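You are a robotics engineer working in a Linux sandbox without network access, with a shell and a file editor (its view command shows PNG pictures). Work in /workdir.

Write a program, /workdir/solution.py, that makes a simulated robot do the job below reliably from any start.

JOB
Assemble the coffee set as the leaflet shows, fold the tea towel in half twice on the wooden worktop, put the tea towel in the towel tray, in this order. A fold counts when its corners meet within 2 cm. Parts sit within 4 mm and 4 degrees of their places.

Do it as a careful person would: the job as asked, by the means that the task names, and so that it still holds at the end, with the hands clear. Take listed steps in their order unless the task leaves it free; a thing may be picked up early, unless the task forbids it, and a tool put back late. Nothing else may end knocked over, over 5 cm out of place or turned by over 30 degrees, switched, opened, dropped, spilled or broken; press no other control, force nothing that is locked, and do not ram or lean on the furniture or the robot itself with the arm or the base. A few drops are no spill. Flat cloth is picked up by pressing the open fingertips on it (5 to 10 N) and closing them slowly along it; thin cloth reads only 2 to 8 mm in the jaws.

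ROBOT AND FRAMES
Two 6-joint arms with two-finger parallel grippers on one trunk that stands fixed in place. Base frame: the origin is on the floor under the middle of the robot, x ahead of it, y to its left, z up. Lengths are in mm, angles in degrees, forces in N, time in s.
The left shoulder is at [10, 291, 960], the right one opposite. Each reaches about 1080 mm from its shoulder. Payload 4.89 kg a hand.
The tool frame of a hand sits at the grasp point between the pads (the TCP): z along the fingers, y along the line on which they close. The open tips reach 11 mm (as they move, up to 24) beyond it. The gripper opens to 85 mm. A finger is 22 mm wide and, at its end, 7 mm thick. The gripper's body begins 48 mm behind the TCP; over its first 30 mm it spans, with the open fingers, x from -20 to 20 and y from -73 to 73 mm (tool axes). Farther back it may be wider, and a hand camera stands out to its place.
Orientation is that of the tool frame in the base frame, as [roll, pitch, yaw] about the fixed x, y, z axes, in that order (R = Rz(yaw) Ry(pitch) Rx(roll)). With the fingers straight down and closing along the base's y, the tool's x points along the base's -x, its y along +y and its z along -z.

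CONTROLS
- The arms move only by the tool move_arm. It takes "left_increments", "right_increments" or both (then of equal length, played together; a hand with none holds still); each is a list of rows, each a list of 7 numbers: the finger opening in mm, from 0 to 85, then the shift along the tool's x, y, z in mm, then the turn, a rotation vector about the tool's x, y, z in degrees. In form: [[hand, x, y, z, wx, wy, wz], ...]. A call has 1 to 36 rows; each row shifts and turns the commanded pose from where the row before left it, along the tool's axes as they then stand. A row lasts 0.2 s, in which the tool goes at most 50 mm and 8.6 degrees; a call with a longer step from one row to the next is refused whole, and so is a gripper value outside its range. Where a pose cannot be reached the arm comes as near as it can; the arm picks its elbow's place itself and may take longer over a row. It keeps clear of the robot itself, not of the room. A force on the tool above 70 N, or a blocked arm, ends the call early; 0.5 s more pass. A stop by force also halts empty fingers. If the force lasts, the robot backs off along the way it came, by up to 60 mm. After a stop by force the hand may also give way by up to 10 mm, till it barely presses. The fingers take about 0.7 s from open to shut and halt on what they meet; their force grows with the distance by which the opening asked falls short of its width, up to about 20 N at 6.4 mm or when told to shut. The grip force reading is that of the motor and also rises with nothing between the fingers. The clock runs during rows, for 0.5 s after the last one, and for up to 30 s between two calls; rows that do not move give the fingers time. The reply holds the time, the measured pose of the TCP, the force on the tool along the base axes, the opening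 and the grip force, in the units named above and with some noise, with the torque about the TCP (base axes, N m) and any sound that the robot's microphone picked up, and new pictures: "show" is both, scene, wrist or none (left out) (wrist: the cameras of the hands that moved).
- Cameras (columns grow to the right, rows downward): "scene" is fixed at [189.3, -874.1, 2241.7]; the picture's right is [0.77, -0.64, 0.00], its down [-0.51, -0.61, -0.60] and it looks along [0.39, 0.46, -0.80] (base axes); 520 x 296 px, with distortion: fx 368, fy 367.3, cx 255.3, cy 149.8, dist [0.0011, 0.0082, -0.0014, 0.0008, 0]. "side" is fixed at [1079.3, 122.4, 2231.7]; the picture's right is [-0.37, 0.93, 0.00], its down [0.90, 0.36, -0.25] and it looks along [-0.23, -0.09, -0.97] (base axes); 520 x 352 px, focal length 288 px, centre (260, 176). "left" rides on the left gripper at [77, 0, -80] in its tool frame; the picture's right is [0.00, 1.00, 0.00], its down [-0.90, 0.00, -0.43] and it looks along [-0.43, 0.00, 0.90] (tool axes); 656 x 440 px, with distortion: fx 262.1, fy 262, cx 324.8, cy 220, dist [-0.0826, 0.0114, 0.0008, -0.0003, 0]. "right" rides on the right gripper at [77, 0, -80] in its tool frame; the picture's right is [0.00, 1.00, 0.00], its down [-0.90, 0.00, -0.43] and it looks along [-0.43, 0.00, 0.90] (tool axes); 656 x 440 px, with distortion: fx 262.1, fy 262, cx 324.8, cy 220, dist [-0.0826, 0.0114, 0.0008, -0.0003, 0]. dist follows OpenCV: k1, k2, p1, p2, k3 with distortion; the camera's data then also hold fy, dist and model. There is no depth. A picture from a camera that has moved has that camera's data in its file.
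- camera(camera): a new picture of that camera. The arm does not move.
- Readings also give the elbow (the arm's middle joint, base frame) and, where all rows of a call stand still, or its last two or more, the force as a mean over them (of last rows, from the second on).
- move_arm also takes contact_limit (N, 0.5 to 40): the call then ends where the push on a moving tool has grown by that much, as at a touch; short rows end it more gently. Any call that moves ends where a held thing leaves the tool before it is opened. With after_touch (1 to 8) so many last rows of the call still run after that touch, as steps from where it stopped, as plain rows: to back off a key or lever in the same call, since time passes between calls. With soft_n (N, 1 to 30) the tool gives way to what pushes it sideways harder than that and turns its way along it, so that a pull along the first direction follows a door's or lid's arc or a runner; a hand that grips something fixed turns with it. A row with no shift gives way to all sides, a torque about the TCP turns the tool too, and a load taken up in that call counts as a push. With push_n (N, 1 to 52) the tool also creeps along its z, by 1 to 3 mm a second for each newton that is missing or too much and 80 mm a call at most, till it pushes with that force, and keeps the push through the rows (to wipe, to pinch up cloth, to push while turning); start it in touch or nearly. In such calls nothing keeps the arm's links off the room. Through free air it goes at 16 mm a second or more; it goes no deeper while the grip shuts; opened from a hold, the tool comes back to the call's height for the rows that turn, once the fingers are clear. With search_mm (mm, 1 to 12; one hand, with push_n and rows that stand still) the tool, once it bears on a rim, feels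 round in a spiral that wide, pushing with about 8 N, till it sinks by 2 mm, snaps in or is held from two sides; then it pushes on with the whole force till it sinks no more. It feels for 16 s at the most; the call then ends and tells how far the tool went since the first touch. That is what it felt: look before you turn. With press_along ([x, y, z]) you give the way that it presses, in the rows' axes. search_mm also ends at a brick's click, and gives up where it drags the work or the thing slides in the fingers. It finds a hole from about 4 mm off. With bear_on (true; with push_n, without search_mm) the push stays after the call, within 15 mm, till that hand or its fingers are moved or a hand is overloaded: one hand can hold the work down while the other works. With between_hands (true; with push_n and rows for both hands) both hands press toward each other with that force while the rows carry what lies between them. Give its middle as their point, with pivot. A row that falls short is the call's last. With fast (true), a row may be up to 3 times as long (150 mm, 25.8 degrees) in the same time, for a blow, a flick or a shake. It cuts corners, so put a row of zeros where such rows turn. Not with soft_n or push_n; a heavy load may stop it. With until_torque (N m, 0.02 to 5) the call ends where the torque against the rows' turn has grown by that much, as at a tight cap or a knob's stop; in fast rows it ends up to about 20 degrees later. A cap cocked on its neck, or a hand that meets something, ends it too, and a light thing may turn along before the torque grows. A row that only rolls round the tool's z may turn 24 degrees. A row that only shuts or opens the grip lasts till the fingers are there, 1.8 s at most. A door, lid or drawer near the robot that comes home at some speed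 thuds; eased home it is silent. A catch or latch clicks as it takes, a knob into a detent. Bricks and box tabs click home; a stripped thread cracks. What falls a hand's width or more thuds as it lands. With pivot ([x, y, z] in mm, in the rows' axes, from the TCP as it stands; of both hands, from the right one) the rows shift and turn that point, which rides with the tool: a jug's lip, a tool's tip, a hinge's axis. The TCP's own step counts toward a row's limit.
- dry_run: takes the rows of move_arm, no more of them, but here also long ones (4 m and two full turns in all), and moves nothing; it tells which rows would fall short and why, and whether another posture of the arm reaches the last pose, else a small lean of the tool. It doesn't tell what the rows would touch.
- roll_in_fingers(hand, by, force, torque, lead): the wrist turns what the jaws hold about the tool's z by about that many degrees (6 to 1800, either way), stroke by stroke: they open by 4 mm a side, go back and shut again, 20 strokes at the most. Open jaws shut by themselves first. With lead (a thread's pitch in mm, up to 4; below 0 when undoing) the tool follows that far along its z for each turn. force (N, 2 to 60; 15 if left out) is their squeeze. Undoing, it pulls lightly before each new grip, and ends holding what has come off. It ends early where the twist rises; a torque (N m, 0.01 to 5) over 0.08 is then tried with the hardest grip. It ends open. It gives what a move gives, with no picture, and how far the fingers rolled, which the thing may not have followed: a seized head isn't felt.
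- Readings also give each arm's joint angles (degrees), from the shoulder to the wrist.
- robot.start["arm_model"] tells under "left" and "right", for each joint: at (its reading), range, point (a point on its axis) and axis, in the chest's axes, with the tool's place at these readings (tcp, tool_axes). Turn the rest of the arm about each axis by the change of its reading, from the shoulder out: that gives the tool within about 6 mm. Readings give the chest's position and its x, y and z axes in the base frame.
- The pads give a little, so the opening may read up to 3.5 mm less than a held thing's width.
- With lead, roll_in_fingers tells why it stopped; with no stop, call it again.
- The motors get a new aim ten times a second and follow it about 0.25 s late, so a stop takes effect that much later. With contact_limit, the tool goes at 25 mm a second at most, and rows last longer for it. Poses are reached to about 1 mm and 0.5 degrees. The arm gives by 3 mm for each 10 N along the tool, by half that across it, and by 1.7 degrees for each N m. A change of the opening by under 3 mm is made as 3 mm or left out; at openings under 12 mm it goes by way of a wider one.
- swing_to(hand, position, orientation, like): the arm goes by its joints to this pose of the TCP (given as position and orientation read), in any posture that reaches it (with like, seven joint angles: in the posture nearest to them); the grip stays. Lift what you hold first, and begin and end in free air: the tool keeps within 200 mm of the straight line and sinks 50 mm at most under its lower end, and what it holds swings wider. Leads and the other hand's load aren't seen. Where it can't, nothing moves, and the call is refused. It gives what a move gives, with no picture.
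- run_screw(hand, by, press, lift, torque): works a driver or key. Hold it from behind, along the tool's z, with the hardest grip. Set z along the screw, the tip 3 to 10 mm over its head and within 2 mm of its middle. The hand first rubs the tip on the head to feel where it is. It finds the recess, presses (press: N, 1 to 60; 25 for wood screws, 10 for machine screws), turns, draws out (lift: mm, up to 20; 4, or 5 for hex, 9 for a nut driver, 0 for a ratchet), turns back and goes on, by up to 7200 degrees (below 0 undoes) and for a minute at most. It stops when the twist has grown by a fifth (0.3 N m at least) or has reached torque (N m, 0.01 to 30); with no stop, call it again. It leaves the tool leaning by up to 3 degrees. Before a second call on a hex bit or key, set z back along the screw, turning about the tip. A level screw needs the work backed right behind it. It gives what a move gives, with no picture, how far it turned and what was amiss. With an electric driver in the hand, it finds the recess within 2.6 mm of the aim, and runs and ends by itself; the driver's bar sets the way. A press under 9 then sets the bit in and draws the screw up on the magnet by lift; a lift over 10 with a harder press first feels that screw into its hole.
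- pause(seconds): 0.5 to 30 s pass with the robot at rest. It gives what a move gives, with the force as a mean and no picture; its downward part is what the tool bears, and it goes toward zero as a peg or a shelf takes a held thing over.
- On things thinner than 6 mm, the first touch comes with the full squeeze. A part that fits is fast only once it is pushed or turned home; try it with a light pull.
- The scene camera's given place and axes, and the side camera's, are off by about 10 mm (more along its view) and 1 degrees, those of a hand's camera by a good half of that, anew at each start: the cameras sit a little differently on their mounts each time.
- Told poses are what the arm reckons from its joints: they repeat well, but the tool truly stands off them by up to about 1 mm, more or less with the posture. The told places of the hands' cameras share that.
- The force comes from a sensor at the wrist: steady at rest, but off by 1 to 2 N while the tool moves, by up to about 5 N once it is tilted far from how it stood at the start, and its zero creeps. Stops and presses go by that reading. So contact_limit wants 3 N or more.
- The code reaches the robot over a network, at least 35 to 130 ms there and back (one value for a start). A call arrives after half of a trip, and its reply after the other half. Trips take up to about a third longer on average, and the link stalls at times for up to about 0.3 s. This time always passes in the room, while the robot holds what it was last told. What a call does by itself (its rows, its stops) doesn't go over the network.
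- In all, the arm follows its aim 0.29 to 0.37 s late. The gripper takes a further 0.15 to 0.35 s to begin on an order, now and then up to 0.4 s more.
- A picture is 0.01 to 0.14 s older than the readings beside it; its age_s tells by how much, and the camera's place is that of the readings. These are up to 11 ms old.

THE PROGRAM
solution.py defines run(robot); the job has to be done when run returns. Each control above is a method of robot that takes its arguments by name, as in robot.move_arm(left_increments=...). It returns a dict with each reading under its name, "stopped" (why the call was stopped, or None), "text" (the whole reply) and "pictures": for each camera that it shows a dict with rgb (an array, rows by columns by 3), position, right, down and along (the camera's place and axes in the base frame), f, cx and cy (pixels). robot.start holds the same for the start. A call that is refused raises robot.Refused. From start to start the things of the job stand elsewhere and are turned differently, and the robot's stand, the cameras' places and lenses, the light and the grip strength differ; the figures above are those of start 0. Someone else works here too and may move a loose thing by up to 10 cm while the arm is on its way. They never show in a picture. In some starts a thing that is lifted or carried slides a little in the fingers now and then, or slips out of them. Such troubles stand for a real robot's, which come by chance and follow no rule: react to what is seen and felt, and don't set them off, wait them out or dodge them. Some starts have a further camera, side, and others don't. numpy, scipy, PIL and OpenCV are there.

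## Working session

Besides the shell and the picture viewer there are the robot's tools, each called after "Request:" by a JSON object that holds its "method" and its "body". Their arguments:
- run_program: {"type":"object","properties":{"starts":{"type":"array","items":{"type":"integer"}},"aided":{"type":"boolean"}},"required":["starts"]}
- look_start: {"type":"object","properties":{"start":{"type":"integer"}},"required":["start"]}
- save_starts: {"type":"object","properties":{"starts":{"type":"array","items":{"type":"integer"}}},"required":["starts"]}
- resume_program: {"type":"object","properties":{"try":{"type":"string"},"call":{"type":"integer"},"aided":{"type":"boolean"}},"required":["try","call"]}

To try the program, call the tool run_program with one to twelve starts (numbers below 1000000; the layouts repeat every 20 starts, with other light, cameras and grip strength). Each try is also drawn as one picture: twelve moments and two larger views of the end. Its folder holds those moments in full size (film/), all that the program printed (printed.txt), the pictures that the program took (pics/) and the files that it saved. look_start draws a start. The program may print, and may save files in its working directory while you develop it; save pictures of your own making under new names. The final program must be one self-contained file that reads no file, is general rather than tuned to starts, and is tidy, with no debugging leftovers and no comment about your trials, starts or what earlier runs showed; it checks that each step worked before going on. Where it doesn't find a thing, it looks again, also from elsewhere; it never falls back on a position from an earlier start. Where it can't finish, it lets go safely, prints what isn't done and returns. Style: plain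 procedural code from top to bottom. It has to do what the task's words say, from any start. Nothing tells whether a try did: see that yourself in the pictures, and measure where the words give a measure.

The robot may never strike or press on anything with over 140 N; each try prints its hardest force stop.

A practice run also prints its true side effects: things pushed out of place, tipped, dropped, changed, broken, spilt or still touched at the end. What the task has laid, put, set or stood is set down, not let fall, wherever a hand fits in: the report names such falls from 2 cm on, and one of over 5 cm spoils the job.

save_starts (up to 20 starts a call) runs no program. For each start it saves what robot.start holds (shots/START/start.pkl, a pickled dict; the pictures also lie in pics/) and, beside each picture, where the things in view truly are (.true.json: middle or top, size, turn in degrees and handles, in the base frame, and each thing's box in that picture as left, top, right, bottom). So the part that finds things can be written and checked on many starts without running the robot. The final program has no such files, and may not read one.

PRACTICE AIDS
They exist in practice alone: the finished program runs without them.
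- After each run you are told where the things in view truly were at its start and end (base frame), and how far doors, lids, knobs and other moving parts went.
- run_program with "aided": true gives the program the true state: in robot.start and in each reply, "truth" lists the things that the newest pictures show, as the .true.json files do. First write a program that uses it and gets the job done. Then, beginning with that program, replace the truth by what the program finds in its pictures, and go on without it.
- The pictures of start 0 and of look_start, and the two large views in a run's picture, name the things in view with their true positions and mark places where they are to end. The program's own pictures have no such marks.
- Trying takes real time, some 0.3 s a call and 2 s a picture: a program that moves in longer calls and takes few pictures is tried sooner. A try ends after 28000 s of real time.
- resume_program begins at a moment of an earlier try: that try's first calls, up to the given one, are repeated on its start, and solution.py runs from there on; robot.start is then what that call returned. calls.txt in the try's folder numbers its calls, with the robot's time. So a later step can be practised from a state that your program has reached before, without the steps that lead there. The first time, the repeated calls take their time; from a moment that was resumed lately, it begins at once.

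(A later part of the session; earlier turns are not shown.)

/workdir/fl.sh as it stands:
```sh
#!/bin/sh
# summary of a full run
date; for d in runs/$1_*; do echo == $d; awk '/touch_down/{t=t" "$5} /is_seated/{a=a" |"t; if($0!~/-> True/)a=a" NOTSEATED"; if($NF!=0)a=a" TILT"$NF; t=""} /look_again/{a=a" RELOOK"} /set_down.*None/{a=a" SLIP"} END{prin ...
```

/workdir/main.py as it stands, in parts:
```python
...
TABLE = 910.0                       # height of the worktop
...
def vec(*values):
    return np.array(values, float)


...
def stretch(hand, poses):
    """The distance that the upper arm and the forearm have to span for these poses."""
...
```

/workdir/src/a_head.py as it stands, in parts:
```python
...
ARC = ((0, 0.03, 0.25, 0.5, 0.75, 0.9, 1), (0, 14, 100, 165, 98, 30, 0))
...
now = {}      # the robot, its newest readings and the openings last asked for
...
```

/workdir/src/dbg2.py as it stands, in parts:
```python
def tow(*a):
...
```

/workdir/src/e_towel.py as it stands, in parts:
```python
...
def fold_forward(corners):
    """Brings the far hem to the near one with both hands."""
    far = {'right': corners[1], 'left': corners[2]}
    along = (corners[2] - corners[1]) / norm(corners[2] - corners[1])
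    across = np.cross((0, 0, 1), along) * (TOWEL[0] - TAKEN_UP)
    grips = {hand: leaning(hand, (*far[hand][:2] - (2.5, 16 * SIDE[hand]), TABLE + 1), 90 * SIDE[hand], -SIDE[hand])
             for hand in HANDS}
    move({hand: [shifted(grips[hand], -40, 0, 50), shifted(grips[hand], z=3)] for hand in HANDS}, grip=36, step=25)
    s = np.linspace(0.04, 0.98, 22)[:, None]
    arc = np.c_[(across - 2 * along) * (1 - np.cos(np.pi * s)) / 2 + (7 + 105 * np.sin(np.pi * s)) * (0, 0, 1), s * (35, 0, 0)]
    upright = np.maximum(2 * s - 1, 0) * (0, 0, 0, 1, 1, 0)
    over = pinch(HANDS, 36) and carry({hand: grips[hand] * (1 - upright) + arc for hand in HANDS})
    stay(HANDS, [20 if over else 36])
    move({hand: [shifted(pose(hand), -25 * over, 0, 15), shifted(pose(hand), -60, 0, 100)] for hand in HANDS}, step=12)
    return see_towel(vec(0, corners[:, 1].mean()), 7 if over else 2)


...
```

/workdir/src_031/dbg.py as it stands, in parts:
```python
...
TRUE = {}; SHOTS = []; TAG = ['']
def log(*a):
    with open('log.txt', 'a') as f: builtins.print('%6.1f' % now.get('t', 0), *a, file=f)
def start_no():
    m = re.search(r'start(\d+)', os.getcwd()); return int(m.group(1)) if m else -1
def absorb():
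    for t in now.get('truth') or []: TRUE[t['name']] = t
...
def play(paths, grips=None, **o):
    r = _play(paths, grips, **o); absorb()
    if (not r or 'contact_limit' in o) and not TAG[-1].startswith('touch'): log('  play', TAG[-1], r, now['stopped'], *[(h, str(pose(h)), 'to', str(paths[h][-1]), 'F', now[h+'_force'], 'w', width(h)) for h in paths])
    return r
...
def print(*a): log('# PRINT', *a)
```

```bash
cd /workdir; ./fl.sh 035 150
```

```text
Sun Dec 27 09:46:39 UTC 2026
== runs/035_start501
   seat  | -0.10 | -0.30 | -0.30 | 3.50 | -0.20 | 0.11
 163.3 # see_towel  (561,-111,-27) (844,-108,1) (845,295,1) (556,292,-24)
 173.2 # pinch [left,right] 36 -> True [2.4, 2.4]
 186.9 # see_towel  c0(-13,-111,-7) c1(+6,+3,8) c3(-13,291,-2) c2-c3(-1,-1,10) top 16 MAX 7
 199.8 # take_hems -> True 2.4
 205.9 # pinch [left] 30 -> True [8.4]
 229.6 # see_stack  c0(-11,-124,-14) c1(-1,+3,3) c2(-7,+0,-1) c3(-7,+4,7) top 22 MAX 8
 248.7 # see_stack  c0(52,-124,1) c1(+8,+3,12) c2(+0,+0,10) c3(+2,+5,19) top 22 MAX 9
 258.1 # pinch [left] 38 -> True [8.4]
 274.3 # see_stack  c0(98,391,5) c1(+8,+5,17) c2(+3,+5,18) c3(+2,+15,22) top 26 MAX 15
== runs/035_start503
   seat  | -0.18 | 0.10 | -0.30 | -0.40 | -0.10 | -0.20
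 181.3 # see_towel  (561,-111,-24) (847,-105,1) (843,298,1) (556,291,-24)
 195.8 # pinch [left,right] 36 -> True [1.9, 2.8]
 210.0 # see_towel  c0(-13,-111,-6) c1(+0,+5,7) c3(-14,291,-7) c2-c3(-3,+2,4) top 16 MAX 5
 223.6 # take_hems -> True 2.5
 230.1 # pinch [left] 30 -> True [7.8]
 253.9 # see_stack  c0(-10,-116,-11) c1(-6,+5,0) c2(-6,-10,-3) c3(-4,-4,7) top 22 MAX 15
 274.5 # see_stack  c0(58,-115,1) c1(+1,+5,12) c2(-2,-10,9) c3(+4,-4,16) top 22 MAX 15
 284.4 # pinch [left] 38 -> True [5.6]
 301.6 # see_stack  c0(180,396,5) c1(+1,+5,16) c2(+8,-1,9) c3(+11,+10,16) top 28 MAX 15
== runs/035_start504
   seat  | 0.51 | -0.20 | 0.09 | 0.01 | -0.70 | 7.21 7.61 6.51 6.61 6.61 6.21 6.81
 191.6 # see_towel  (561,-111,-25) (846,-104,1) (842,299,1) (556,291,-26)
 201.2 # pinch [left,right] 36 -> True [1.9, 1.9]
 215.0 # see_towel  c0(-12,-110,-10) c1(+1,+3,5) c3(-12,291,-4) c2-c3(-7,+0,5) top 16 MAX 7
 228.8 # take_hems -> True 2.4
 235.2 # pinch [left] 30 -> True [3.1]
 259.2 # see_stack  c0(-11,-123,-15) c1(-3,+2,0) c2(-9,-1,-4) c3(-3,+3,5) top 22 MAX 9
 279.9 # see_stack  c0(50,-123,1) c1(+7,+2,12) c2(+0,-1,10) c3(+6,+4,15) top 22 MAX 8
 289.6 # pinch [left] 38 -> True [7.7]
 305.8 # see_stack  c0(148,330,5) c1(+7,+3,18) c2(-1,+4,18) c3(+3,+17,21) top 26 MAX 17
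== runs/035_start505
   seat  | 0.10 | -0.00 | -0.20 | 0.11 | 0.20 | 4.20 5.20 0.30
 173.8 # see_towel  (561,-55,-26) (844,-52,1) (845,351,1) (557,347,-23)
 183.2 # pinch [left,right] 36 -> True [2.0, 2.0]
 197.2 # see_towel  c0(-13,-55,-10) c1(+3,+2,6) c3(-12,347,-4) c2-c3(-9,-2,4) top 16 MAX 9
 210.3 # take_hems -> True 2.3
 216.6 # pinch [left] 30 -> True [2.3]
 240.1 # see_stack  c0(-8,-57,-8) c1(+0,+1,7) c2(-17,-11,2) c3(-8,-13,10) top 19 MAX 21
 259.5 # see_stack  c0(65,-57,1) c1(+4,+1,11) c2(-13,-11,8) c3(-4,-12,15) top 19 MAX 21
 269.1 # pinch [left] 38 -> True [5.5]
 285.4 # see_stack  c0(93,425,5) c1(+1,+0,11) c2(-10,-10,10) c3(+1,-9,15) top 24 MAX 15
== runs/035_start507
   seat  | -0.07 | -0.30 | -0.40 | 0.00 | 0.30 | 3.80 4.00 0.10
 177.6 # see_towel  (561,-112,-24) (846,-105,1) (843,297,1) (556,289,-25)
 197.6 # pinch [left,right] 36 -> True [2.1, 2.1]
 211.8 # see_towel  c0(-13,-113,-5) c1(+8,+3,10) c3(-15,289,-6) c2-c3(-7,-1,3) top 16 MAX 9
 225.3 # take_hems -> True 2.4
 231.8 # pinch [left] 30 -> True [4.8]
 255.9 # see_stack  c0(-11,-120,-11) c1(-2,+3,3) c2(-10,-2,0) c3(-3,-3,8) top 20 MAX 10
 277.6 # see_stack  c0(57,-120,1) c1(+4,+3,11) c2(-5,-1,12) c3(+4,-3,16) top 20 MAX 10
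 287.5 # pinch [left] 38 -> True [3.3]
 304.7 # see_stack  c0(62,408,5) c1(+4,+5,15) c2(-4,+3,14) c3(+5,+5,18) top 26 MAX 9
== runs/035_start508
   seat  | 0.00 | 0.10 | -0.39 | -0.10 | 0.10 | 2.90 3.50 0.10
 175.4 # see_towel  (562,-112,-25) (847,-107,1) (845,295,1) (556,290,-24)
 185.0 # pinch [left,right] 36 -> True [2.0, 2.0]
 198.9 # see_towel  c0(-12,-113,-5) c1(+1,+5,8) c3(-14,290,-4) c2-c3(-4,+0,7) top 16 MAX 5
 212.6 # take_hems -> True 2.3
 219.0 # pinch [left] 30 -> True [3.2]
 242.6 # see_stack  c0(-10,-116,-10) c1(-5,+4,1) c2(-10,-6,-7) c3(-6,-8,4) top 22 MAX 12
 262.7 # see_stack  c0(60,-116,1) c1(+0,+4,11) c2(-6,-7,6) c3(+0,-7,12) top 21 MAX 13
 272.4 # pinch [left] 38 -> True [3.6]
 289.3 # see_stack  c0(69,413,5) c1(-5,+11,12) c2(-12,+0,8) c3(-4,+2,15) top 29 MAX 13
== runs/035_start509
   seat  | -0.20 | 0.10 | -0.30 | -0.30 | 0.20 | 0.10
 173.9 # see_towel  (611,-113,-24) (897,-108,1) (895,295,1) (605,289,-23)
 184.2 # pinch [left,right] 36 -> True [2.4, 2.0]
 198.6 # see_towel  c0(-13,-111,-10) c1(+0,+1,5) c3(-7,290,0) c2-c3(-10,-1,4) top 15 MAX 10
 212.5 # thick 6.5
 214.9 # take_hems -> True 2.4
 221.4 # pinch [left] 30 -> True [8.2]
 232.4   play fold_sideways  False None ('left', '[ 737.8 -115.3 1009.7   -0.1   -0.    90.3]', 'to', '[ 738.1 -116.  1028.2   -0.3    0.2   90.3]', '
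 245.8 # see_stack  c0(-11,-126,-14) c1(-5,+2,-1) c2(-10,-2,-4) c3(-3,+3,5) top 19 MAX 10
 265.6 # see_stack  c0(57,-126,1) c1(+4,+1,12) c2(-3,-2,12) c3(+6,+2,16) top 19 MAX 10
 275.2 # pinch [left] 38 -> True [8.5]
 291.5 # see_stack  c0(87,337,5) c1(+4,+3,18) c2(-2,+4,18) c3(+0,+20,21) top 33 MAX 20
== runs/035_start511
   seat  | -0.59 | 0.20 | -0.20 | -0.50 | -0.20 | 3.70 -0.10
 166.1 # see_towel  (611,-114,-24) (897,-108,1) (894,295,1) (606,288,-24)
 175.6 # pinch [left,right] 36 -> True [2.5, 2.1]
 189.2 # see_towel  c0(-13,-113,-6) c1(-1,+2,6) c3(-10,289,-2) c2-c3(-11,-2,3) top 15 MAX 11
 201.6 # take_hems -> True 2.5
 207.8 # pinch [left] 30 -> True [2.5]
 218.4   play fold_sideways  False None ('left', '[ 736.4 -116.  1011.6   -0.1   -0.1   90.2]', 'to', '[ 737.  -116.7 1029.5   -0.1   -0.1   90.2]', '
 231.0 # see_stack  c0(-9,-117,-6) c1(-6,+2,2) c2(-14,-9,-3) c3(-7,-5,6) top 29 MAX 17
 248.8 # see_stack  c0(66,-117,1) c1(-4,+2,9) c2(-13,-9,6) c3(-4,-5,13) top 28 MAX 16
 257.9 # pinch [left] 38 -> True [3.6]
 273.9 # see_stack  c0(159,362,5) c1(-5,+3,12) c2(-12,+0,9) c3(-6,+8,16) top 30 MAX 12
== runs/035_start513
   seat  | -0.30 | 0.20 | -0.40 | 4.30 | -0.10 | 3.20 4.70 0.79
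 177.4 # see_towel  (561,-92,-25) (845,-87,1) (843,316,1) (557,310,-26)
 187.0 # pinch [left,right] 36 -> True [1.9, 1.9]
 201.1 # see_towel  c0(-12,-91,-9) c1(+0,+3,6) c3(-11,311,-5) c2-c3(-9,-2,2) top 16 MAX 9
 214.2 # take_hems -> True 2.4
 220.6 # pinch [left] 30 -> True [1.9]
 244.4 # see_stack  c0(-5,-92,-5) c1(-3,+2,5) c2(-17,-11,2) c3(-9,-10,9) top 22 MAX 20
 264.4 # see_stack  c0(70,-92,1) c1(+0,+3,10) c2(-15,-10,9) c3(-6,-10,15) top 21 MAX 20
 274.1 # pinch [left] 38 -> True [6.5]
 290.6 # see_stack  c0(172,391,5) c1(-2,+3,13) c2(-9,-8,13) c3(-6,+3,19) top 25 MAX 13
== runs/035_start515
   seat  | -0.10 | -0.30 | -0.16 | 0.03 | 0.01 | -0.40
 182.9 # see_towel  (561,-113,-26) (845,-109,1) (844,294,1) (557,288,-24)
 192.8 # pinch [left,right] 36 -> True [2.1, 2.3]
 207.1 # see_towel  c0(-14,-114,-6) c1(+3,+4,7) c3(-15,288,-4) c2-c3(-2,+1,7) top 16 MAX 5
 220.8 # take_hems -> True 2.3
 227.6 # pinch [left] 30 -> True [8.0]
 252.0 # see_stack  c0(-15,-124,-15) c1(-4,+4,-1) c2(-7,+6,-1) c3(-2,+2,9) top 22 MAX 9
 272.2 # see_stack  c0(48,-124,1) c1(+6,+4,12) c2(+3,+1,13) c3(+8,+2,16) top 22 MAX 8
 282.3 # pinch [left] 38 -> True [7.6]
 299.3 # see_stack  c0(99,355,5) c1(+6,+2,17) c2(+4,+1,19) c3(+9,+11,20) top 27 MAX 14
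== runs/035_start517
   seat  | -0.29 | 0.41 | -0.40 | -0.30 | 0.20 | 4.90 -0.09
 203.5 # see_towel  (561,-103,-25) (845,-97,1) (844,305,1) (556,300,-25)
 213.0 # pinch [left,right] 36 -> True [2.3, 2.3]
 227.0 # see_towel  c0(-15,-102,-12) c1(+3,+3,5) c3(-15,300,-3) c2-c3(-1,-1,9) top 16 MAX 4
 240.0 # take_hems -> True 2.3
 246.2 # pinch [left] 30 -> True [8.5]
 270.3 # see_stack  c0(-18,-109,-21) c1(-2,+2,-3) c2(+0,+2,1) c3(+4,-2,9) top 26 MAX 7
 290.4 # see_stack  c0(39,-110,1) c1(+9,+3,12) c2(+11,+2,10) c3(+16,-1,16) top 26 MAX 16
 300.0 # pinch [left] 38 -> True [8.1]
 317.6 # see_stack  c0(95,456,5) c1(+6,+5,16) c2(+11,+0,7) c3(+10,+8,17) top 26 MAX 13
== runs/035_start519
   seat  | -0.20 | -0.40 | -0.30 | 0.01 | 0.10 | 3.81 5.60 -0.00
 167.8 # see_towel  (560,-65,-26) (843,-59,1) (842,343,1) (557,337,-27)
 186.6 # pinch [left,right] 36 -> True [2.0, 2.0]
 200.7 # see_towel  c0(-12,-66,-4) c1(+4,+3,9) c3(-13,336,-4) c2-c3(-6,+0,5) top 15 MAX 6
 213.7 # take_hems -> True 2.4
 219.8 # pinch [left] 30 -> True [3.7]
 243.1 # see_stack  c0(-12,-70,-8) c1(-2,+4,4) c2(-9,+0,0) c3(-2,-5,7) top 23 MAX 9
 264.4 # see_stack  c0(57,-70,1) c1(+1,+3,11) c2(-6,-3,6) c3(+1,-5,11) top 23 MAX 9
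 273.9 # pinch [left] 38 -> True [8.2]
 291.3 # see_stack  c0(114,513,5) c1(-2,+12,11) c2(-8,-9,5) c3(-3,-1,14) top 28 MAX 22
```

```bash
cd /workdir; cat tmp/var.py; cat > tmp/t30.py <<'E'
import sys; sys.path.insert(0,'/workdir')
from main import *
for E in (575,625):
  for y in (90,40):
    for h in (165,200,215):
        print(E,y,h,'left',[int(stretch('left',vec(E+122,y,TABLE+8+h,lx,ly,0))) for lx,ly in ((0,0),(10,0),(15,-5),(20,-10),(30,-10))],'right',[int(stretch('right',vec(E,y+60,TABLE+12+h,83,0,0)))])
E
python3 tmp/t30.py
```

```text
def assemble(): pass
V = start_no()//20 % 4
if V in (1, 3): ARC = (0, 14, 100, 165, 98, 30, 0)
if V == 2: DOWN_WAY = [(-210, 240), (-95, 238), (-70, 200), (5, 135), (52, 80), (92, 22)]
if V == 3: SPINE_DEPTH = 20
_move = move
def move(ways, grip=None, step=40, rest=0, **o):
    if step == 14 and len(ways['left']) > 4:
        w = ways['left']
        for part in [w[:2], w[2:4], w[4:6], w[6:]]:
            r = _move({'left': part}, grip, step, rest, **o); peek('at %s w %.1f' % (pose('left')[:3] - (0, known['tray'][1], TABLE), width('left')))
        return r
    return _move(ways, grip, step, rest, **o)
_carry = carry
def carry(paths):
    if len(paths['left']) != 34: return _carry(paths)
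    ys = []
    for a, b in ((0, 1), (1, 7), (7, 12), (12, 17), (17, 22), (22, 27), (27, 34)):
        r = play({h: p[a:b] for h, p in paths.items()}, **({'show': 'wrist'} if b == 27 else {}))
        if b == 27: TAG.append('midfold'); view('left'); view('right'); TAG.pop()
        now.update({k: v for k, v in now['robot'].camera(camera='scene').items() if k == 'truth'}); absorb()
        ys.append(int(TRUE['tea towel']['own_corners'][0][1]))
    log('# drag', ys, tow())
    return r
575 90 165 left [719, 674, 640, 607, 563] right [591]
575 90 200 left [738, 693, 660, 627, 583] right [595]
575 90 215 left [747, 702, 669, 635, 591] right [598]
575 40 165 left [740, 696, 662, 628, 586] right [546]
575 40 200 left [759, 715, 681, 647, 605] right [551]
575 40 215 left [767, 724, 690, 656, 613] right [553]
625 90 165 left [757, 712, 679, 646, 602] right [614]
625 90 200 left [776, 730, 697, 664, 620] right [619]
625 90 215 left [784, 739, 706, 673, 628] right [621]
625 40 165 left [777, 733, 699, 666, 624] right [571]
625 40 200 left [795, 751, 718, 684, 641] right [576]
625 40 215 left [804, 759, 726, 692, 649] right [578]
```

```bash
cd /workdir; sed -i 's/(across - 2 \* along)/(across - ASIDE * along)/' src/e_towel.py; sed -i 's/^SIDE_OVER = 13 .*/ASIDE = 6                           # how far the first fold sets the top layer to the right\n&/' src/a_head.py
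cat > tmp/var.py <<'E'

def assemble(): pass
V = start_no()//20 % 3
SIDE_OVER = 10
if V == 0: ARC = ((0, 0.03, 0.25, 0.45, 0.55, 0.65, 0.8, 0.92, 1), (0, 14, 105, 182, 190, 162, 92, 30, 0))
if V == 1: ARC = ((0, 0.03, 0.25, 0.45, 0.55, 0.65, 0.8, 0.92, 1), (0, 14, 110, 192, 202, 175, 100, 34, 0))
if V == 2: ARC = ((0, 0.03, 0.25, 0.45, 0.6, 0.72, 0.85, 0.94, 1), (0, 14, 105, 178, 188, 168, 100, 36, 0))
_carry = carry
def carry(paths):
    if len(paths['left']) != 34: return _carry(paths)
    ys = []
    for a, b in ((0, 1), (1, 12), (12, 18), (18, 22), (22, 27), (27, 34)):
        r = play({h: p[a:b] for h, p in paths.items()})
        now.update({k: v for k, v in now['robot'].camera(camera='scene').items() if k == 'truth'}); absorb()
        ys.append(int(TRUE['tea towel']['own_corners'][0][1]))
    log('# drag', V, ys, tow())
    return r
E
./mk.sh src/dbg.py src/dbg2.py tmp/var.py
```

```text
981 main.py
```

Request:
{"method": "run_program", "body": {"starts": [540,542,546,560,562,566,580,582,586,600,622,646], "aided": true}}

```text
start 540: the program ran to its end; ended at 171 s after 63 calls; force stops 0; side effects: none; picture: runs/036_start540/film.png
truly, at the start (base frame, mm): serving board middle [790.0, -372.0, 916.0], turned -84.0 degrees; tasting glass middle [705.0, -215.0, 945.0], turned 51.0 degrees; filter saucer middle [912.0, -424.0, 919.0], turned -157.0 degrees; filter chamber middle [664.0, -522.0, 936.0], turned 176.0 degrees; filter press middle [765.0, -549.0, 930.0], turned -149.0 degrees; filter lid middle [666.0, -414.0, 923.0], turned 2.0 degrees; milk pot middle [814.0, -162.0, 932.0], turned -63.0 degrees; tea towel middle [883.0, 91.0, 911.0], its own corners [[720.0, -110.0, 911.0], [1021.0, -120.0, 911.0],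 [1039.0, 283.0, 911.0], [738.0, 292.0, 911.0]], 100% lying open; wooden worktop top [890.0, -9.0, 910.0], turned -90.0 degrees; towel tray top [823.0, 460.0, 914.0], turned -91.0 degrees
truly, at the end (base frame, mm): serving board middle [790.0, -372.0, 916.0], turned -84.0 degrees; tasting glass middle [705.0, -215.0, 945.0], turned 51.0 degrees; filter saucer middle [912.0, -424.0, 919.0], turned -157.0 degrees; filter chamber middle [664.0, -522.0, 936.0], turned 176.0 degrees; filter press middle [765.0, -549.0, 930.0], turned -149.0 degrees; filter lid middle [666.0, -414.0, 923.0], turned 2.0 degrees; milk pot middle [814.0, -162.0, 932.0], turned -63.0 degrees; tea towel middle [787.0, 461.0, 918.0], its own corners [[714.0, 373.0, 915.0], [717.0, 374.0, 919.0], [705.0, 358.0, 915.0], [708.0, 366.0, 924.0]], 28% lying open; wooden worktop top [890.0, -9.0, 910.0], turned -90.0 degrees; towel tray top [823.0, 460.0, 914.0], turned -91.0 degrees
truly, parts that move: top sink unit drawer slides from 0 (shut) to 475 (open) mm: 0 at the start, 0 to 0 on the way, 0 at the end; second sink unit drawer slides from 0 (shut) to 475 (open) mm: 0 at the start, 0 to 0 on the way, 0 at the end; third sink unit drawer slides from 0 (shut) to 475 (open) mm: 0 at the start, 0 to 0 on the way, 0 at the end; tap lever turns from 0 (shut) to 40 (open) degrees: 0 at the start, 0 to 0 on the way, 0 at the end; tap spout turns from 0 (shut) to 60 (open) degrees: 0 at the start, 0 to 0 on the way, 0 at the end

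start 542: the program ran to its end; ended at 175 s after 63 calls; force stops 0; side effects: none; picture: runs/036_start542/film.png
truly, at the start (base frame, mm): serving board middle [737.0, -395.0, 916.0], turned -85.0 degrees; tasting glass middle [905.0, -456.0, 945.0], turned 89.0 degrees; filter saucer middle [837.0, -570.0, 919.0], turned -160.0 degrees; filter chamber middle [891.0, -311.0, 936.0], turned -90.0 degrees; filter press middle [638.0, -535.0, 930.0], turned -180.0 degrees; filter lid middle [624.0, -246.0, 923.0], turned 11.0 degrees; milk pot middle [862.0, -215.0, 932.0], turned -155.0 degrees; tea towel middle [817.0, 44.0, 911.0], its own corners [[659.0, -161.0, 911.0], [961.0, -163.0, 911.0], [968.0, 240.0, 911.0], [667.0, 241.0, 911.0]], 100% lying open; wooden worktop top [890.0, -59.0, 910.0], turned -90.0 degrees; towel tray top [803.0, 401.0, 914.0], turned -89.0 degrees
truly, at the end (base frame, mm): serving board middle [737.0, -395.0, 916.0], turned -85.0 degrees; tasting glass middle [905.0, -456.0, 945.0], turned 89.0 degrees; filter saucer middle [837.0, -570.0, 919.0], turned -160.0 degrees; filter chamber middle [891.0, -311.0, 936.0], turned -90.0 degrees; filter press middle [638.0, -535.0, 930.0], turned -180.0 degrees; filter lid middle [624.0, -246.0, 923.0], turned 11.0 degrees; milk pot middle [862.0, -215.0, 932.0], turned -155.0 degrees; tea towel middle [783.0, 391.0, 918.0], its own corners [[722.0, 292.0, 915.0], [726.0, 291.0, 922.0], [712.0, 279.0, 923.0], [711.0, 296.0, 928.0]], 28% lying open; wooden worktop top [890.0, -59.0, 910.0], turned -90.0 degrees; towel tray top [803.0, 401.0, 914.0], turned -89.0 degrees; towel tray middle [803.0, 401.0, 925.0], turned -89.0 degrees
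truly, parts that move: top sink unit drawer slides from 0 (shut) to 475 (open) mm: 0 at the start, 0 to 0 on the way, 0 at the end; tap spout turns from 0 (shut) to 60 (open) degrees: 0 at the start, 0 to 0 on the way, 0 at the end; second sink unit drawer slides from 0 (shut) to 475 (open) mm: 0 at the start, 0 to 0 on the way, 0 at the end; third sink unit drawer slides from 0 (shut) to 475 (open) mm: 0 at the start, 0 to 0 on the way, 0 at the end

start 546: the program ran to its end; ended at 172 s after 64 calls; force stops 0; side effects: none; picture: runs/036_start546/film.png
truly, at the start (base frame, mm): serving board middle [795.0, -364.0, 916.0], turned -99.0 degrees; tasting glass middle [906.0, -289.0, 945.0], turned -164.0 degrees; filter saucer middle [816.0, -512.0, 919.0], turned 9.0 degrees; filter chamber middle [808.0, -159.0, 936.0], turned 131.0 degrees; filter press middle [692.0, -501.0, 931.0], turned 27.0 degrees; filter lid middle [898.0, -374.0, 923.0], turned -174.0 degrees; milk pot middle [658.0, -427.0, 932.0], turned -5.0 degrees; tea towel middle [870.0, 101.0, 911.0], its own corners [[712.0, -104.0, 911.0], [1013.0, -107.0, 911.0], [1022.0, 296.0, 911.0], [721.0, 298.0, 911.0]], 100% lying open; wooden worktop top [890.0, -9.0, 910.0], turned -90.0 degrees; towel tray top [762.0, 459.0, 914.0], turned -91.0 degrees
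truly, at the end (base frame, mm): serving board middle [795.0, -364.0, 916.0], turned -99.0 degrees; tasting glass middle [906.0, -289.0, 945.0], turned -164.0 degrees; filter saucer middle [816.0, -512.0, 919.0], turned 9.0 degrees; filter chamber middle [808.0, -159.0, 936.0], turned 131.0 degrees; filter press middle [692.0, -501.0, 931.0], turned 27.0 degrees; filter lid middle [898.0, -374.0, 923.0], turned -174.0 degrees; milk pot middle [658.0, -427.0, 932.0], turned -5.0 degrees; tea towel middle [732.0, 459.0, 919.0], its own corners [[658.0, 367.0, 915.0], [664.0, 365.0, 923.0], [655.0, 354.0, 922.0], [665.0, 366.0, 927.0]], 27% lying open; wooden worktop top [890.0, -9.0, 910.0], turned -90.0 degrees; towel tray top [762.0, 459.0, 914.0], turned -91.0 degrees; towel tray middle [762.0, 459.0, 925.0], turned -91.0 degrees
truly, parts that move: top sink unit drawer slides from 0 (shut) to 475 (open) mm: 0 at the start, 0 to 0 on the way, 0 at the end; second sink unit drawer slides from 0 (shut) to 475 (open) mm: 0 at the start, 0 to 0 on the way, 0 at the end; third sink unit drawer slides from 0 (shut) to 475 (open) mm: 0 at the start, 0 to 0 on the way, 0 at the end

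start 560: the program ran to its end; ended at 170 s after 63 calls; force stops 0; side effects: none; picture: runs/036_start560/film.png
truly, at the start (base frame, mm): serving board middle [790.0, -372.0, 916.0], turned -84.0 degrees; tasting glass middle [705.0, -215.0, 945.0], turned 51.0 degrees; filter saucer middle [912.0, -424.0, 919.0], turned -157.0 degrees; filter chamber middle [664.0, -522.0, 936.0], turned 176.0 degrees; filter press middle [765.0, -549.0, 930.0], turned -149.0 degrees; filter lid middle [666.0, -414.0, 923.0], turned 2.0 degrees; milk pot middle [814.0, -162.0, 932.0], turned -63.0 degrees; tea towel middle [883.0, 91.0, 911.0], its own corners [[720.0, -110.0, 911.0], [1021.0, -120.0, 911.0], [1039.0, 283.0, 911.0], [738.0, 292.0, 911.0]], 100% lying open; wooden worktop top [890.0, -9.0, 910.0], turned -90.0 degrees; towel tray top [823.0, 460.0, 914.0], turned -91.0 degrees
truly, at the end (base frame, mm): serving board middle [790.0, -372.0, 916.0], turned -84.0 degrees; tasting glass middle [705.0, -215.0, 945.0], turned 51.0 degrees; filter saucer middle [912.0, -424.0, 919.0], turned -157.0 degrees; filter chamber middle [664.0, -522.0, 936.0], turned 176.0 degrees; filter press middle [765.0, -549.0, 930.0], turned -149.0 degrees; filter lid middle [666.0, -414.0, 923.0], turned 2.0 degrees; milk pot middle [814.0, -162.0, 932.0], turned -63.0 degrees; tea towel middle [799.0, 456.0, 918.0], its own corners [[722.0, 370.0, 915.0], [725.0, 371.0, 925.0], [719.0, 351.0, 921.0], [730.0, 360.0, 926.0]], 28% lying open; wooden worktop top [890.0, -9.0, 910.0], turned -90.0 degrees; towel tray top [823.0, 460.0, 914.0], turned -91.0 degrees
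truly, parts that move: second sink unit drawer slides from 0 (shut) to 475 (open) mm: 0 at the start, 0 to 0 on the way, 0 at the end; top sink unit drawer slides from 0 (shut) to 475 (open) mm: 0 at the start, 0 to 0 on the way, 0 at the end; third sink unit drawer slides from 0 (shut) to 475 (open) mm: 0 at the start, 0 to 0 on the way, 0 at the end; tap lever turns from 0 (shut) to 40 (open) degrees: 0 at the start, 0 to 0 on the way, 0 at the end; tap spout turns from 0 (shut) to 60 (open) degrees: 0 at the start, 0 to 0 on the way, 0 at the end

start 562: the program ran to its end; ended at 174 s after 63 calls; force stops 0; side effects: none; picture: runs/036_start562/film.png
truly, at the start (base frame, mm): serving board middle [737.0, -395.0, 916.0], turned -85.0 degrees; tasting glass middle [905.0, -456.0, 945.0], turned 89.0 degrees; filter saucer middle [837.0, -570.0, 919.0], turned -160.0 degrees; filter chamber middle [891.0, -311.0, 936.0], turned -90.0 degrees; filter press middle [638.0, -535.0, 930.0], turned -180.0 degrees; filter lid middle [624.0, -246.0, 923.0], turned 11.0 degrees; milk pot middle [862.0, -215.0, 932.0], turned -155.0 degrees; tea towel middle [817.0, 44.0, 911.0], its own corners [[659.0, -161.0, 911.0], [961.0, -163.0, 911.0], [968.0, 240.0, 911.0], [667.0, 241.0, 911.0]], 100% lying open; wooden worktop top [890.0, -59.0, 910.0], turned -90.0 degrees; towel tray top [803.0, 401.0, 914.0], turned -89.0 degrees; towel tray middle [803.0, 401.0, 925.0], turned -89.0 degrees
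truly, at the end (base frame, mm): serving board middle [737.0, -395.0, 916.0], turned -85.0 degrees; tasting glass middle [905.0, -456.0, 945.0], turned 89.0 degrees; filter saucer middle [837.0, -570.0, 919.0], turned -160.0 degrees; filter chamber middle [891.0, -311.0, 936.0], turned -90.0 degrees; filter press middle [638.0, -535.0, 930.0], turned -180.0 degrees; filter lid middle [624.0, -246.0, 923.0], turned 11.0 degrees; milk pot middle [862.0, -215.0, 932.0], turned -155.0 degrees; tea towel middle [764.0, 397.0, 918.0], its own corners [[690.0, 307.0, 915.0], [692.0, 308.0, 922.0], [684.0, 294.0, 919.0], [695.0, 300.0, 925.0]], 28% lying open; wooden worktop top [890.0, -59.0, 910.0], turned -90.0 degrees; towel tray top [803.0, 401.0, 914.0], turned -89.0 degrees; towel tray middle [803.0, 401.0, 925.0], turned -89.0 degrees
truly, parts that move: top sink unit drawer slides from 0 (shut) to 475 (open) mm: 0 at the start, 0 to 0 on the way, 0 at the end; tap spout turns from 0 (shut) to 60 (open) degrees: 0 at the start, 0 to 0 on the way, 0 at the end; second sink unit drawer slides from 0 (shut) to 475 (open) mm: 0 at the start, 0 to 0 on the way, 0 at the end; third sink unit drawer slides from 0 (shut) to 475 (open) mm: 0 at the start, 0 to 0 on the way, 0 at the end

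start 566: the program ran to its end; ended at 174 s after 63 calls; force stops 0; side effects: none; picture: runs/036_start566/film.png
truly, at the start (base frame, mm): serving board middle [795.0, -364.0, 916.0], turned -99.0 degrees; tasting glass middle [906.0, -289.0, 945.0], turned -164.0 degrees; filter saucer middle [816.0, -512.0, 919.0], turned 9.0 degrees; filter chamber middle [808.0, -159.0, 936.0], turned 131.0 degrees; filter press middle [692.0, -501.0, 931.0], turned 27.0 degrees; filter lid middle [898.0, -374.0, 923.0], turned -174.0 degrees; milk pot middle [658.0, -427.0, 932.0], turned -5.0 degrees; tea towel middle [870.0, 101.0, 911.0], its own corners [[712.0, -104.0, 911.0], [1013.0, -107.0, 911.0], [1022.0, 296.0, 911.0], [721.0, 298.0, 911.0]], 100% lying open; wooden worktop top [890.0, -9.0, 910.0], turned -90.0 degrees; towel tray top [762.0, 459.0, 914.0], turned -91.0 degrees
truly, at the end (base frame, mm): serving board middle [795.0, -364.0, 916.0], turned -99.0 degrees; tasting glass middle [906.0, -289.0, 945.0], turned -164.0 degrees; filter saucer middle [816.0, -512.0, 919.0], turned 9.0 degrees; filter chamber middle [808.0, -159.0, 936.0], turned 131.0 degrees; filter press middle [692.0, -501.0, 931.0], turned 27.0 degrees; filter lid middle [898.0, -374.0, 923.0], turned -174.0 degrees; milk pot middle [658.0, -427.0, 932.0], turned -5.0 degrees; tea towel middle [733.0, 453.0, 919.0], its own corners [[663.0, 365.0, 915.0], [664.0, 367.0, 919.0], [656.0, 341.0, 925.0], [662.0, 352.0, 921.0]], 28% lying open; wooden worktop top [890.0, -9.0, 910.0], turned -90.0 degrees; towel tray top [762.0, 459.0, 914.0], turned -91.0 degrees; towel tray middle [762.0, 459.0, 925.0], turned -91.0 degrees
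truly, parts that move: top sink unit drawer slides from 0 (shut) to 475 (open) mm: 0 at the start, 0 to 0 on the way, 0 at the end; second sink unit drawer slides from 0 (shut) to 475 (open) mm: 0 at the start, 0 to 0 on the way, 0 at the end; third sink unit drawer slides from 0 (shut) to 475 (open) mm: 0 at the start, 0 to 0 on the way, 0 at the end

start 580: the program ran to its end; ended at 173 s after 63 calls; force stops 0; side effects: none; picture: runs/036_start580/film.png
truly, at the start (base frame, mm): serving board middle [790.0, -372.0, 916.0], turned -84.0 degrees; tasting glass middle [705.0, -215.0, 945.0], turned 51.0 degrees; filter saucer middle [912.0, -424.0, 919.0], turned -157.0 degrees; filter chamber middle [664.0, -522.0, 936.0], turned 176.0 degrees; filter press middle [765.0, -549.0, 930.0], turned -149.0 degrees; filter lid middle [666.0, -414.0, 923.0], turned 2.0 degrees; milk pot middle [814.0, -162.0, 932.0], turned -63.0 degrees; tea towel middle [883.0, 91.0, 911.0], its own corners [[720.0, -110.0, 911.0], [1021.0, -120.0, 911.0], [1039.0, 283.0, 911.0], [738.0, 292.0, 911.0]], 100% lying open; wooden worktop top [890.0, -9.0, 910.0], turned -90.0 degrees; towel tray top [823.0, 460.0, 914.0], turned -91.0 degrees
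truly, at the end (base frame, mm): serving board middle [790.0, -372.0, 916.0], turned -84.0 degrees; tasting glass middle [705.0, -215.0, 945.0], turned 51.0 degrees; filter saucer middle [912.0, -424.0, 919.0], turned -157.0 degrees; filter chamber middle [664.0, -522.0, 936.0], turned 176.0 degrees; filter press middle [765.0, -549.0, 930.0], turned -149.0 degrees; filter lid middle [666.0, -414.0, 923.0], turned 2.0 degrees; milk pot middle [814.0, -162.0, 932.0], turned -63.0 degrees; tea towel middle [801.0, 456.0, 919.0], its own corners [[726.0, 378.0, 915.0], [729.0, 377.0, 919.0], [719.0, 349.0, 915.0], [724.0, 354.0, 921.0]], 28% lying open; wooden worktop top [890.0, -9.0, 910.0], turned -90.0 degrees; towel tray top [823.0, 460.0, 914.0], turned -91.0 degrees
truly, parts that move: top sink unit drawer slides from 0 (shut) to 475 (open) mm: 0 at the start, 0 to 0 on the way, 0 at the end; second sink unit drawer slides from 0 (shut) to 475 (open) mm: 0 at the start, 0 to 0 on the way, 0 at the end; third sink unit drawer slides from 0 (shut) to 475 (open) mm: 0 at the start, 0 to 0 on the way, 0 at the end; tap lever turns from 0 (shut) to 40 (open) degrees: 0 at the start, 0 to 0 on the way, 0 at the end; tap spout turns from 0 (shut) to 60 (open) degrees: 0 at the start, 0 to 0 on the way, 0 at the end

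start 582: the program ran to its end; ended at 199 s after 75 calls; force stops 0; side effects: none; picture: runs/036_start582/film.png
truly, at the start (base frame, mm): serving board middle [737.0, -395.0, 916.0], turned -85.0 degrees; tasting glass middle [905.0, -456.0, 945.0], turned 89.0 degrees; filter saucer middle [837.0, -570.0, 919.0], turned -160.0 degrees; filter chamber middle [891.0, -311.0, 936.0], turned -90.0 degrees; filter press middle [638.0, -535.0, 930.0], turned -180.0 degrees; filter lid middle [624.0, -246.0, 923.0], turned 11.0 degrees; milk pot middle [862.0, -215.0, 932.0], turned -155.0 degrees; tea towel middle [817.0, 44.0, 911.0], its own corners [[659.0, -161.0, 911.0], [961.0, -163.0, 911.0], [968.0, 240.0, 911.0], [667.0, 241.0, 911.0]], 100% lying open; wooden worktop top [890.0, -59.0, 910.0], turned -90.0 degrees; towel tray top [803.0, 401.0, 914.0], turned -89.0 degrees
truly, at the end (base frame, mm): serving board middle [737.0, -395.0, 916.0], turned -85.0 degrees; tasting glass middle [905.0, -456.0, 945.0], turned 89.0 degrees; filter saucer middle [837.0, -570.0, 919.0], turned -160.0 degrees; filter chamber middle [891.0, -311.0, 936.0], turned -90.0 degrees; filter press middle [638.0, -535.0, 930.0], turned -180.0 degrees; filter lid middle [624.0, -246.0, 923.0], turned 11.0 degrees; milk pot middle [862.0, -215.0, 932.0], turned -155.0 degrees; tea towel middle [782.0, 406.0, 921.0], its own corners [[715.0, 397.0, 915.0], [717.0, 387.0, 915.0], [706.0, 320.0, 915.0], [711.0, 342.0, 920.0]], 25% lying open; wooden worktop top [890.0, -59.0, 910.0], turned -90.0 degrees; towel tray top [803.0, 401.0, 914.0], turned -89.0 degrees; towel tray middle [803.0, 401.0, 925.0], turned -89.0 degrees
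truly, parts that move: top sink unit drawer slides from 0 (shut) to 475 (open) mm: 0 at the start, 0 to 0 on the way, 0 at the end; second sink unit drawer slides from 0 (shut) to 475 (open) mm: 0 at the start, 0 to 0 on the way, 0 at the end; third sink unit drawer slides from 0 (shut) to 475 (open) mm: 0 at the start, 0 to 0 on the way, 0 at the end

start 586: the program ran to its end; ended at 173 s after 65 calls; force stops 0; side effects: none; picture: runs/036_start586/film.png
truly, at the start (base frame, mm): serving board middle [795.0, -364.0, 916.0], turned -99.0 degrees; tasting glass middle [906.0, -289.0, 945.0], turned -164.0 degrees; filter saucer middle [816.0, -512.0, 919.0], turned 9.0 degrees; filter chamber middle [808.0, -159.0, 936.0], turned 131.0 degrees; filter press middle [692.0, -501.0, 931.0], turned 27.0 degrees; filter lid middle [898.0, -374.0, 923.0], turned -174.0 degrees; milk pot middle [658.0, -427.0, 932.0], turned -5.0 degrees; tea towel middle [870.0, 101.0, 911.0], its own corners [[712.0, -104.0, 911.0], [1013.0, -107.0, 911.0], [1022.0, 296.0, 911.0], [721.0, 298.0, 911.0]], 100% lying open; wooden worktop top [890.0, -9.0, 910.0], turned -90.0 degrees; towel tray top [762.0, 459.0, 914.0], turned -91.0 degrees
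truly, at the end (base frame, mm): serving board middle [795.0, -364.0, 916.0], turned -99.0 degrees; tasting glass middle [906.0, -289.0, 945.0], turned -164.0 degrees; filter saucer middle [816.0, -512.0, 919.0], turned 9.0 degrees; filter chamber middle [808.0, -159.0, 936.0], turned 131.0 degrees; filter press middle [692.0, -501.0, 931.0], turned 27.0 degrees; filter lid middle [898.0, -374.0, 923.0], turned -174.0 degrees; milk pot middle [658.0, -427.0, 932.0], turned -5.0 degrees; tea towel middle [744.0, 457.0, 918.0], its own corners [[683.0, 361.0, 915.0], [693.0, 365.0, 924.0], [676.0, 346.0, 917.0], [677.0, 355.0, 930.0]], 28% lying open; wooden worktop top [890.0, -9.0, 910.0], turned -90.0 degrees; towel tray top [762.0, 459.0, 914.0], turned -91.0 degrees; towel tray middle [762.0, 459.0, 925.0], turned -91.0 degrees
truly, parts that move: top sink unit drawer slides from 0 (shut) to 475 (open) mm: 0 at the start, 0 to 0 on the way, 0 at the end; second sink unit drawer slides from 0 (shut) to 475 (open) mm: 0 at the start, 0 to 0 on the way, 0 at the end; third sink unit drawer slides from 0 (shut) to 475 (open) mm: 0 at the start, 0 to 0 on the way, 0 at the end

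start 600: the program ran to its end; ended at 172 s after 64 calls; force stops 0; side effects: none; picture: runs/036_start600/film.png
truly, at the start (base frame, mm): serving board middle [790.0, -372.0, 916.0], turned -84.0 degrees; tasting glass middle [705.0, -215.0, 945.0], turned 51.0 degrees; filter saucer middle [912.0, -424.0, 919.0], turned -157.0 degrees; filter chamber middle [664.0, -522.0, 936.0], turned 176.0 degrees; filter press middle [765.0, -549.0, 930.0], turned -149.0 degrees; filter lid middle [666.0, -414.0, 923.0], turned 2.0 degrees; milk pot middle [814.0, -162.0, 932.0], turned -63.0 degrees; tea towel middle [883.0, 91.0, 911.0], its own corners [[720.0, -110.0, 911.0], [1021.0, -120.0, 911.0], [1039.0, 283.0, 911.0], [738.0, 292.0, 911.0]], 100% lying open; wooden worktop top [890.0, -9.0, 910.0], turned -90.0 degrees; towel tray top [823.0, 460.0, 914.0], turned -91.0 degrees
truly, at the end (base frame, mm): serving board middle [790.0, -372.0, 916.0], turned -84.0 degrees; tasting glass middle [705.0, -215.0, 945.0], turned 51.0 degrees; filter saucer middle [912.0, -424.0, 919.0], turned -157.0 degrees; filter chamber middle [664.0, -522.0, 936.0], turned 176.0 degrees; filter press middle [765.0, -549.0, 930.0], turned -149.0 degrees; filter lid middle [666.0, -414.0, 923.0], turned 2.0 degrees; milk pot middle [770.0, -228.0, 932.0], turned -62.0 degrees; tea towel middle [793.0, 461.0, 918.0], its own corners [[710.0, 370.0, 915.0], [717.0, 370.0, 925.0], [708.0, 372.0, 924.0], [713.0, 380.0, 931.0]], 27% lying open; wooden worktop top [890.0, -9.0, 910.0], turned -90.0 degrees; towel tray top [823.0, 460.0, 914.0], turned -91.0 degrees
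truly, parts that move: top sink unit drawer slides from 0 (shut) to 475 (open) mm: 0 at the start, 0 to 0 on the way, 0 at the end; second sink unit drawer slides from 0 (shut) to 475 (open) mm: 0 at the start, 0 to 0 on the way, 0 at the end; third sink unit drawer slides from 0 (shut) to 475 (open) mm: 0 at the start, 0 to 0 on the way, 0 at the end; tap lever turns from 0 (shut) to 40 (open) degrees: 0 at the start, 0 to 0 on the way, 0 at the end; tap spout turns from 0 (shut) to 60 (open) degrees: 0 at the start, 0 to 0 on the way, 0 at the end

start 622: the program ran to its end; ended at 172 s after 63 calls; force stops 0; side effects: none; picture: runs/036_start622/film.png
truly, at the start (base frame, mm): serving board middle [737.0, -395.0, 916.0], turned -85.0 degrees; tasting glass middle [905.0, -456.0, 945.0], turned 89.0 degrees; filter saucer middle [837.0, -570.0, 919.0], turned -160.0 degrees; filter chamber middle [891.0, -311.0, 936.0], turned -90.0 degrees; filter press middle [638.0, -535.0, 930.0], turned -180.0 degrees; filter lid middle [624.0, -246.0, 923.0], turned 11.0 degrees; milk pot middle [862.0, -215.0, 932.0], turned -155.0 degrees; tea towel middle [817.0, 44.0, 911.0], its own corners [[659.0, -161.0, 911.0], [961.0, -163.0, 911.0], [968.0, 240.0, 911.0], [667.0, 241.0, 911.0]], 100% lying open; wooden worktop top [890.0, -59.0, 910.0], turned -90.0 degrees; towel tray top [803.0, 401.0, 914.0], turned -89.0 degrees
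truly, at the end (base frame, mm): serving board middle [737.0, -395.0, 916.0], turned -85.0 degrees; tasting glass middle [905.0, -456.0, 945.0], turned 89.0 degrees; filter saucer middle [837.0, -570.0, 919.0], turned -160.0 degrees; filter chamber middle [891.0, -311.0, 936.0], turned -90.0 degrees; filter press middle [638.0, -535.0, 930.0], turned -180.0 degrees; filter lid middle [624.0, -246.0, 923.0], turned 11.0 degrees; milk pot middle [862.0, -215.0, 932.0], turned -155.0 degrees; tea towel middle [777.0, 404.0, 918.0], its own corners [[717.0, 313.0, 915.0], [719.0, 318.0, 919.0], [704.0, 287.0, 915.0], [705.0, 297.0, 921.0]], 29% lying open; wooden worktop top [890.0, -59.0, 910.0], turned -90.0 degrees; towel tray top [803.0, 401.0, 914.0], turned -89.0 degrees; towel tray middle [803.0, 401.0, 925.0], turned -89.0 degrees
truly, parts that move: top sink unit drawer slides from 0 (shut) to 475 (open) mm: 0 at the start, 0 to 0 on the way, 0 at the end; second sink unit drawer slides from 0 (shut) to 475 (open) mm: 0 at the start, 0 to 0 on the way, 0 at the end; third sink unit drawer slides from 0 (shut) to 475 (open) mm: 0 at the start, 0 to 0 on the way, 0 at the end

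start 646: the program ran to its end; ended at 173 s after 66 calls; force stops 0; side effects: none; picture: runs/036_start646/film.png
truly, at the start (base frame, mm): serving board middle [795.0, -364.0, 916.0], turned -99.0 degrees; tasting glass middle [906.0, -289.0, 945.0], turned -164.0 degrees; filter saucer middle [816.0, -512.0, 919.0], turned 9.0 degrees; filter chamber middle [808.0, -159.0, 936.0], turned 131.0 degrees; filter press middle [692.0, -501.0, 931.0], turned 27.0 degrees; filter lid middle [898.0, -374.0, 923.0], turned -174.0 degrees; milk pot middle [658.0, -427.0, 932.0], turned -5.0 degrees; tea towel middle [870.0, 101.0, 911.0], its own corners [[712.0, -104.0, 911.0], [1013.0, -107.0, 911.0], [1022.0, 296.0, 911.0], [721.0, 298.0, 911.0]], 100% lying open; wooden worktop top [890.0, -9.0, 910.0], turned -90.0 degrees; towel tray top [762.0, 459.0, 914.0], turned -91.0 degrees
truly, at the end (base frame, mm): serving board middle [795.0, -364.0, 916.0], turned -99.0 degrees; tasting glass middle [906.0, -289.0, 945.0], turned -164.0 degrees; filter saucer middle [816.0, -512.0, 919.0], turned 9.0 degrees; filter chamber middle [808.0, -159.0, 936.0], turned 131.0 degrees; filter press middle [692.0, -501.0, 931.0], turned 27.0 degrees; filter lid middle [898.0, -374.0, 923.0], turned -174.0 degrees; milk pot middle [658.0, -427.0, 932.0], turned -5.0 degrees; tea towel middle [733.0, 459.0, 918.0], its own corners [[669.0, 369.0, 915.0], [683.0, 376.0, 922.0], [657.0, 346.0, 915.0], [657.0, 358.0, 919.0]], 29% lying open; wooden worktop top [890.0, -9.0, 910.0], turned -90.0 degrees; towel tray top [762.0, 459.0, 914.0], turned -91.0 degrees; towel tray middle [762.0, 459.0, 925.0], turned -91.0 degrees
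truly, parts that move: top sink unit drawer slides from 0 (shut) to 475 (open) mm: 0 at the start, 0 to 0 on the way, 0 at the end; second sink unit drawer slides from 0 (shut) to 475 (open) mm: 0 at the start, 0 to 0 on the way, 0 at the end; third sink unit drawer slides from 0 (shut) to 475 (open) mm: 0 at the start, 0 to 0 on the way, 0 at the end
```

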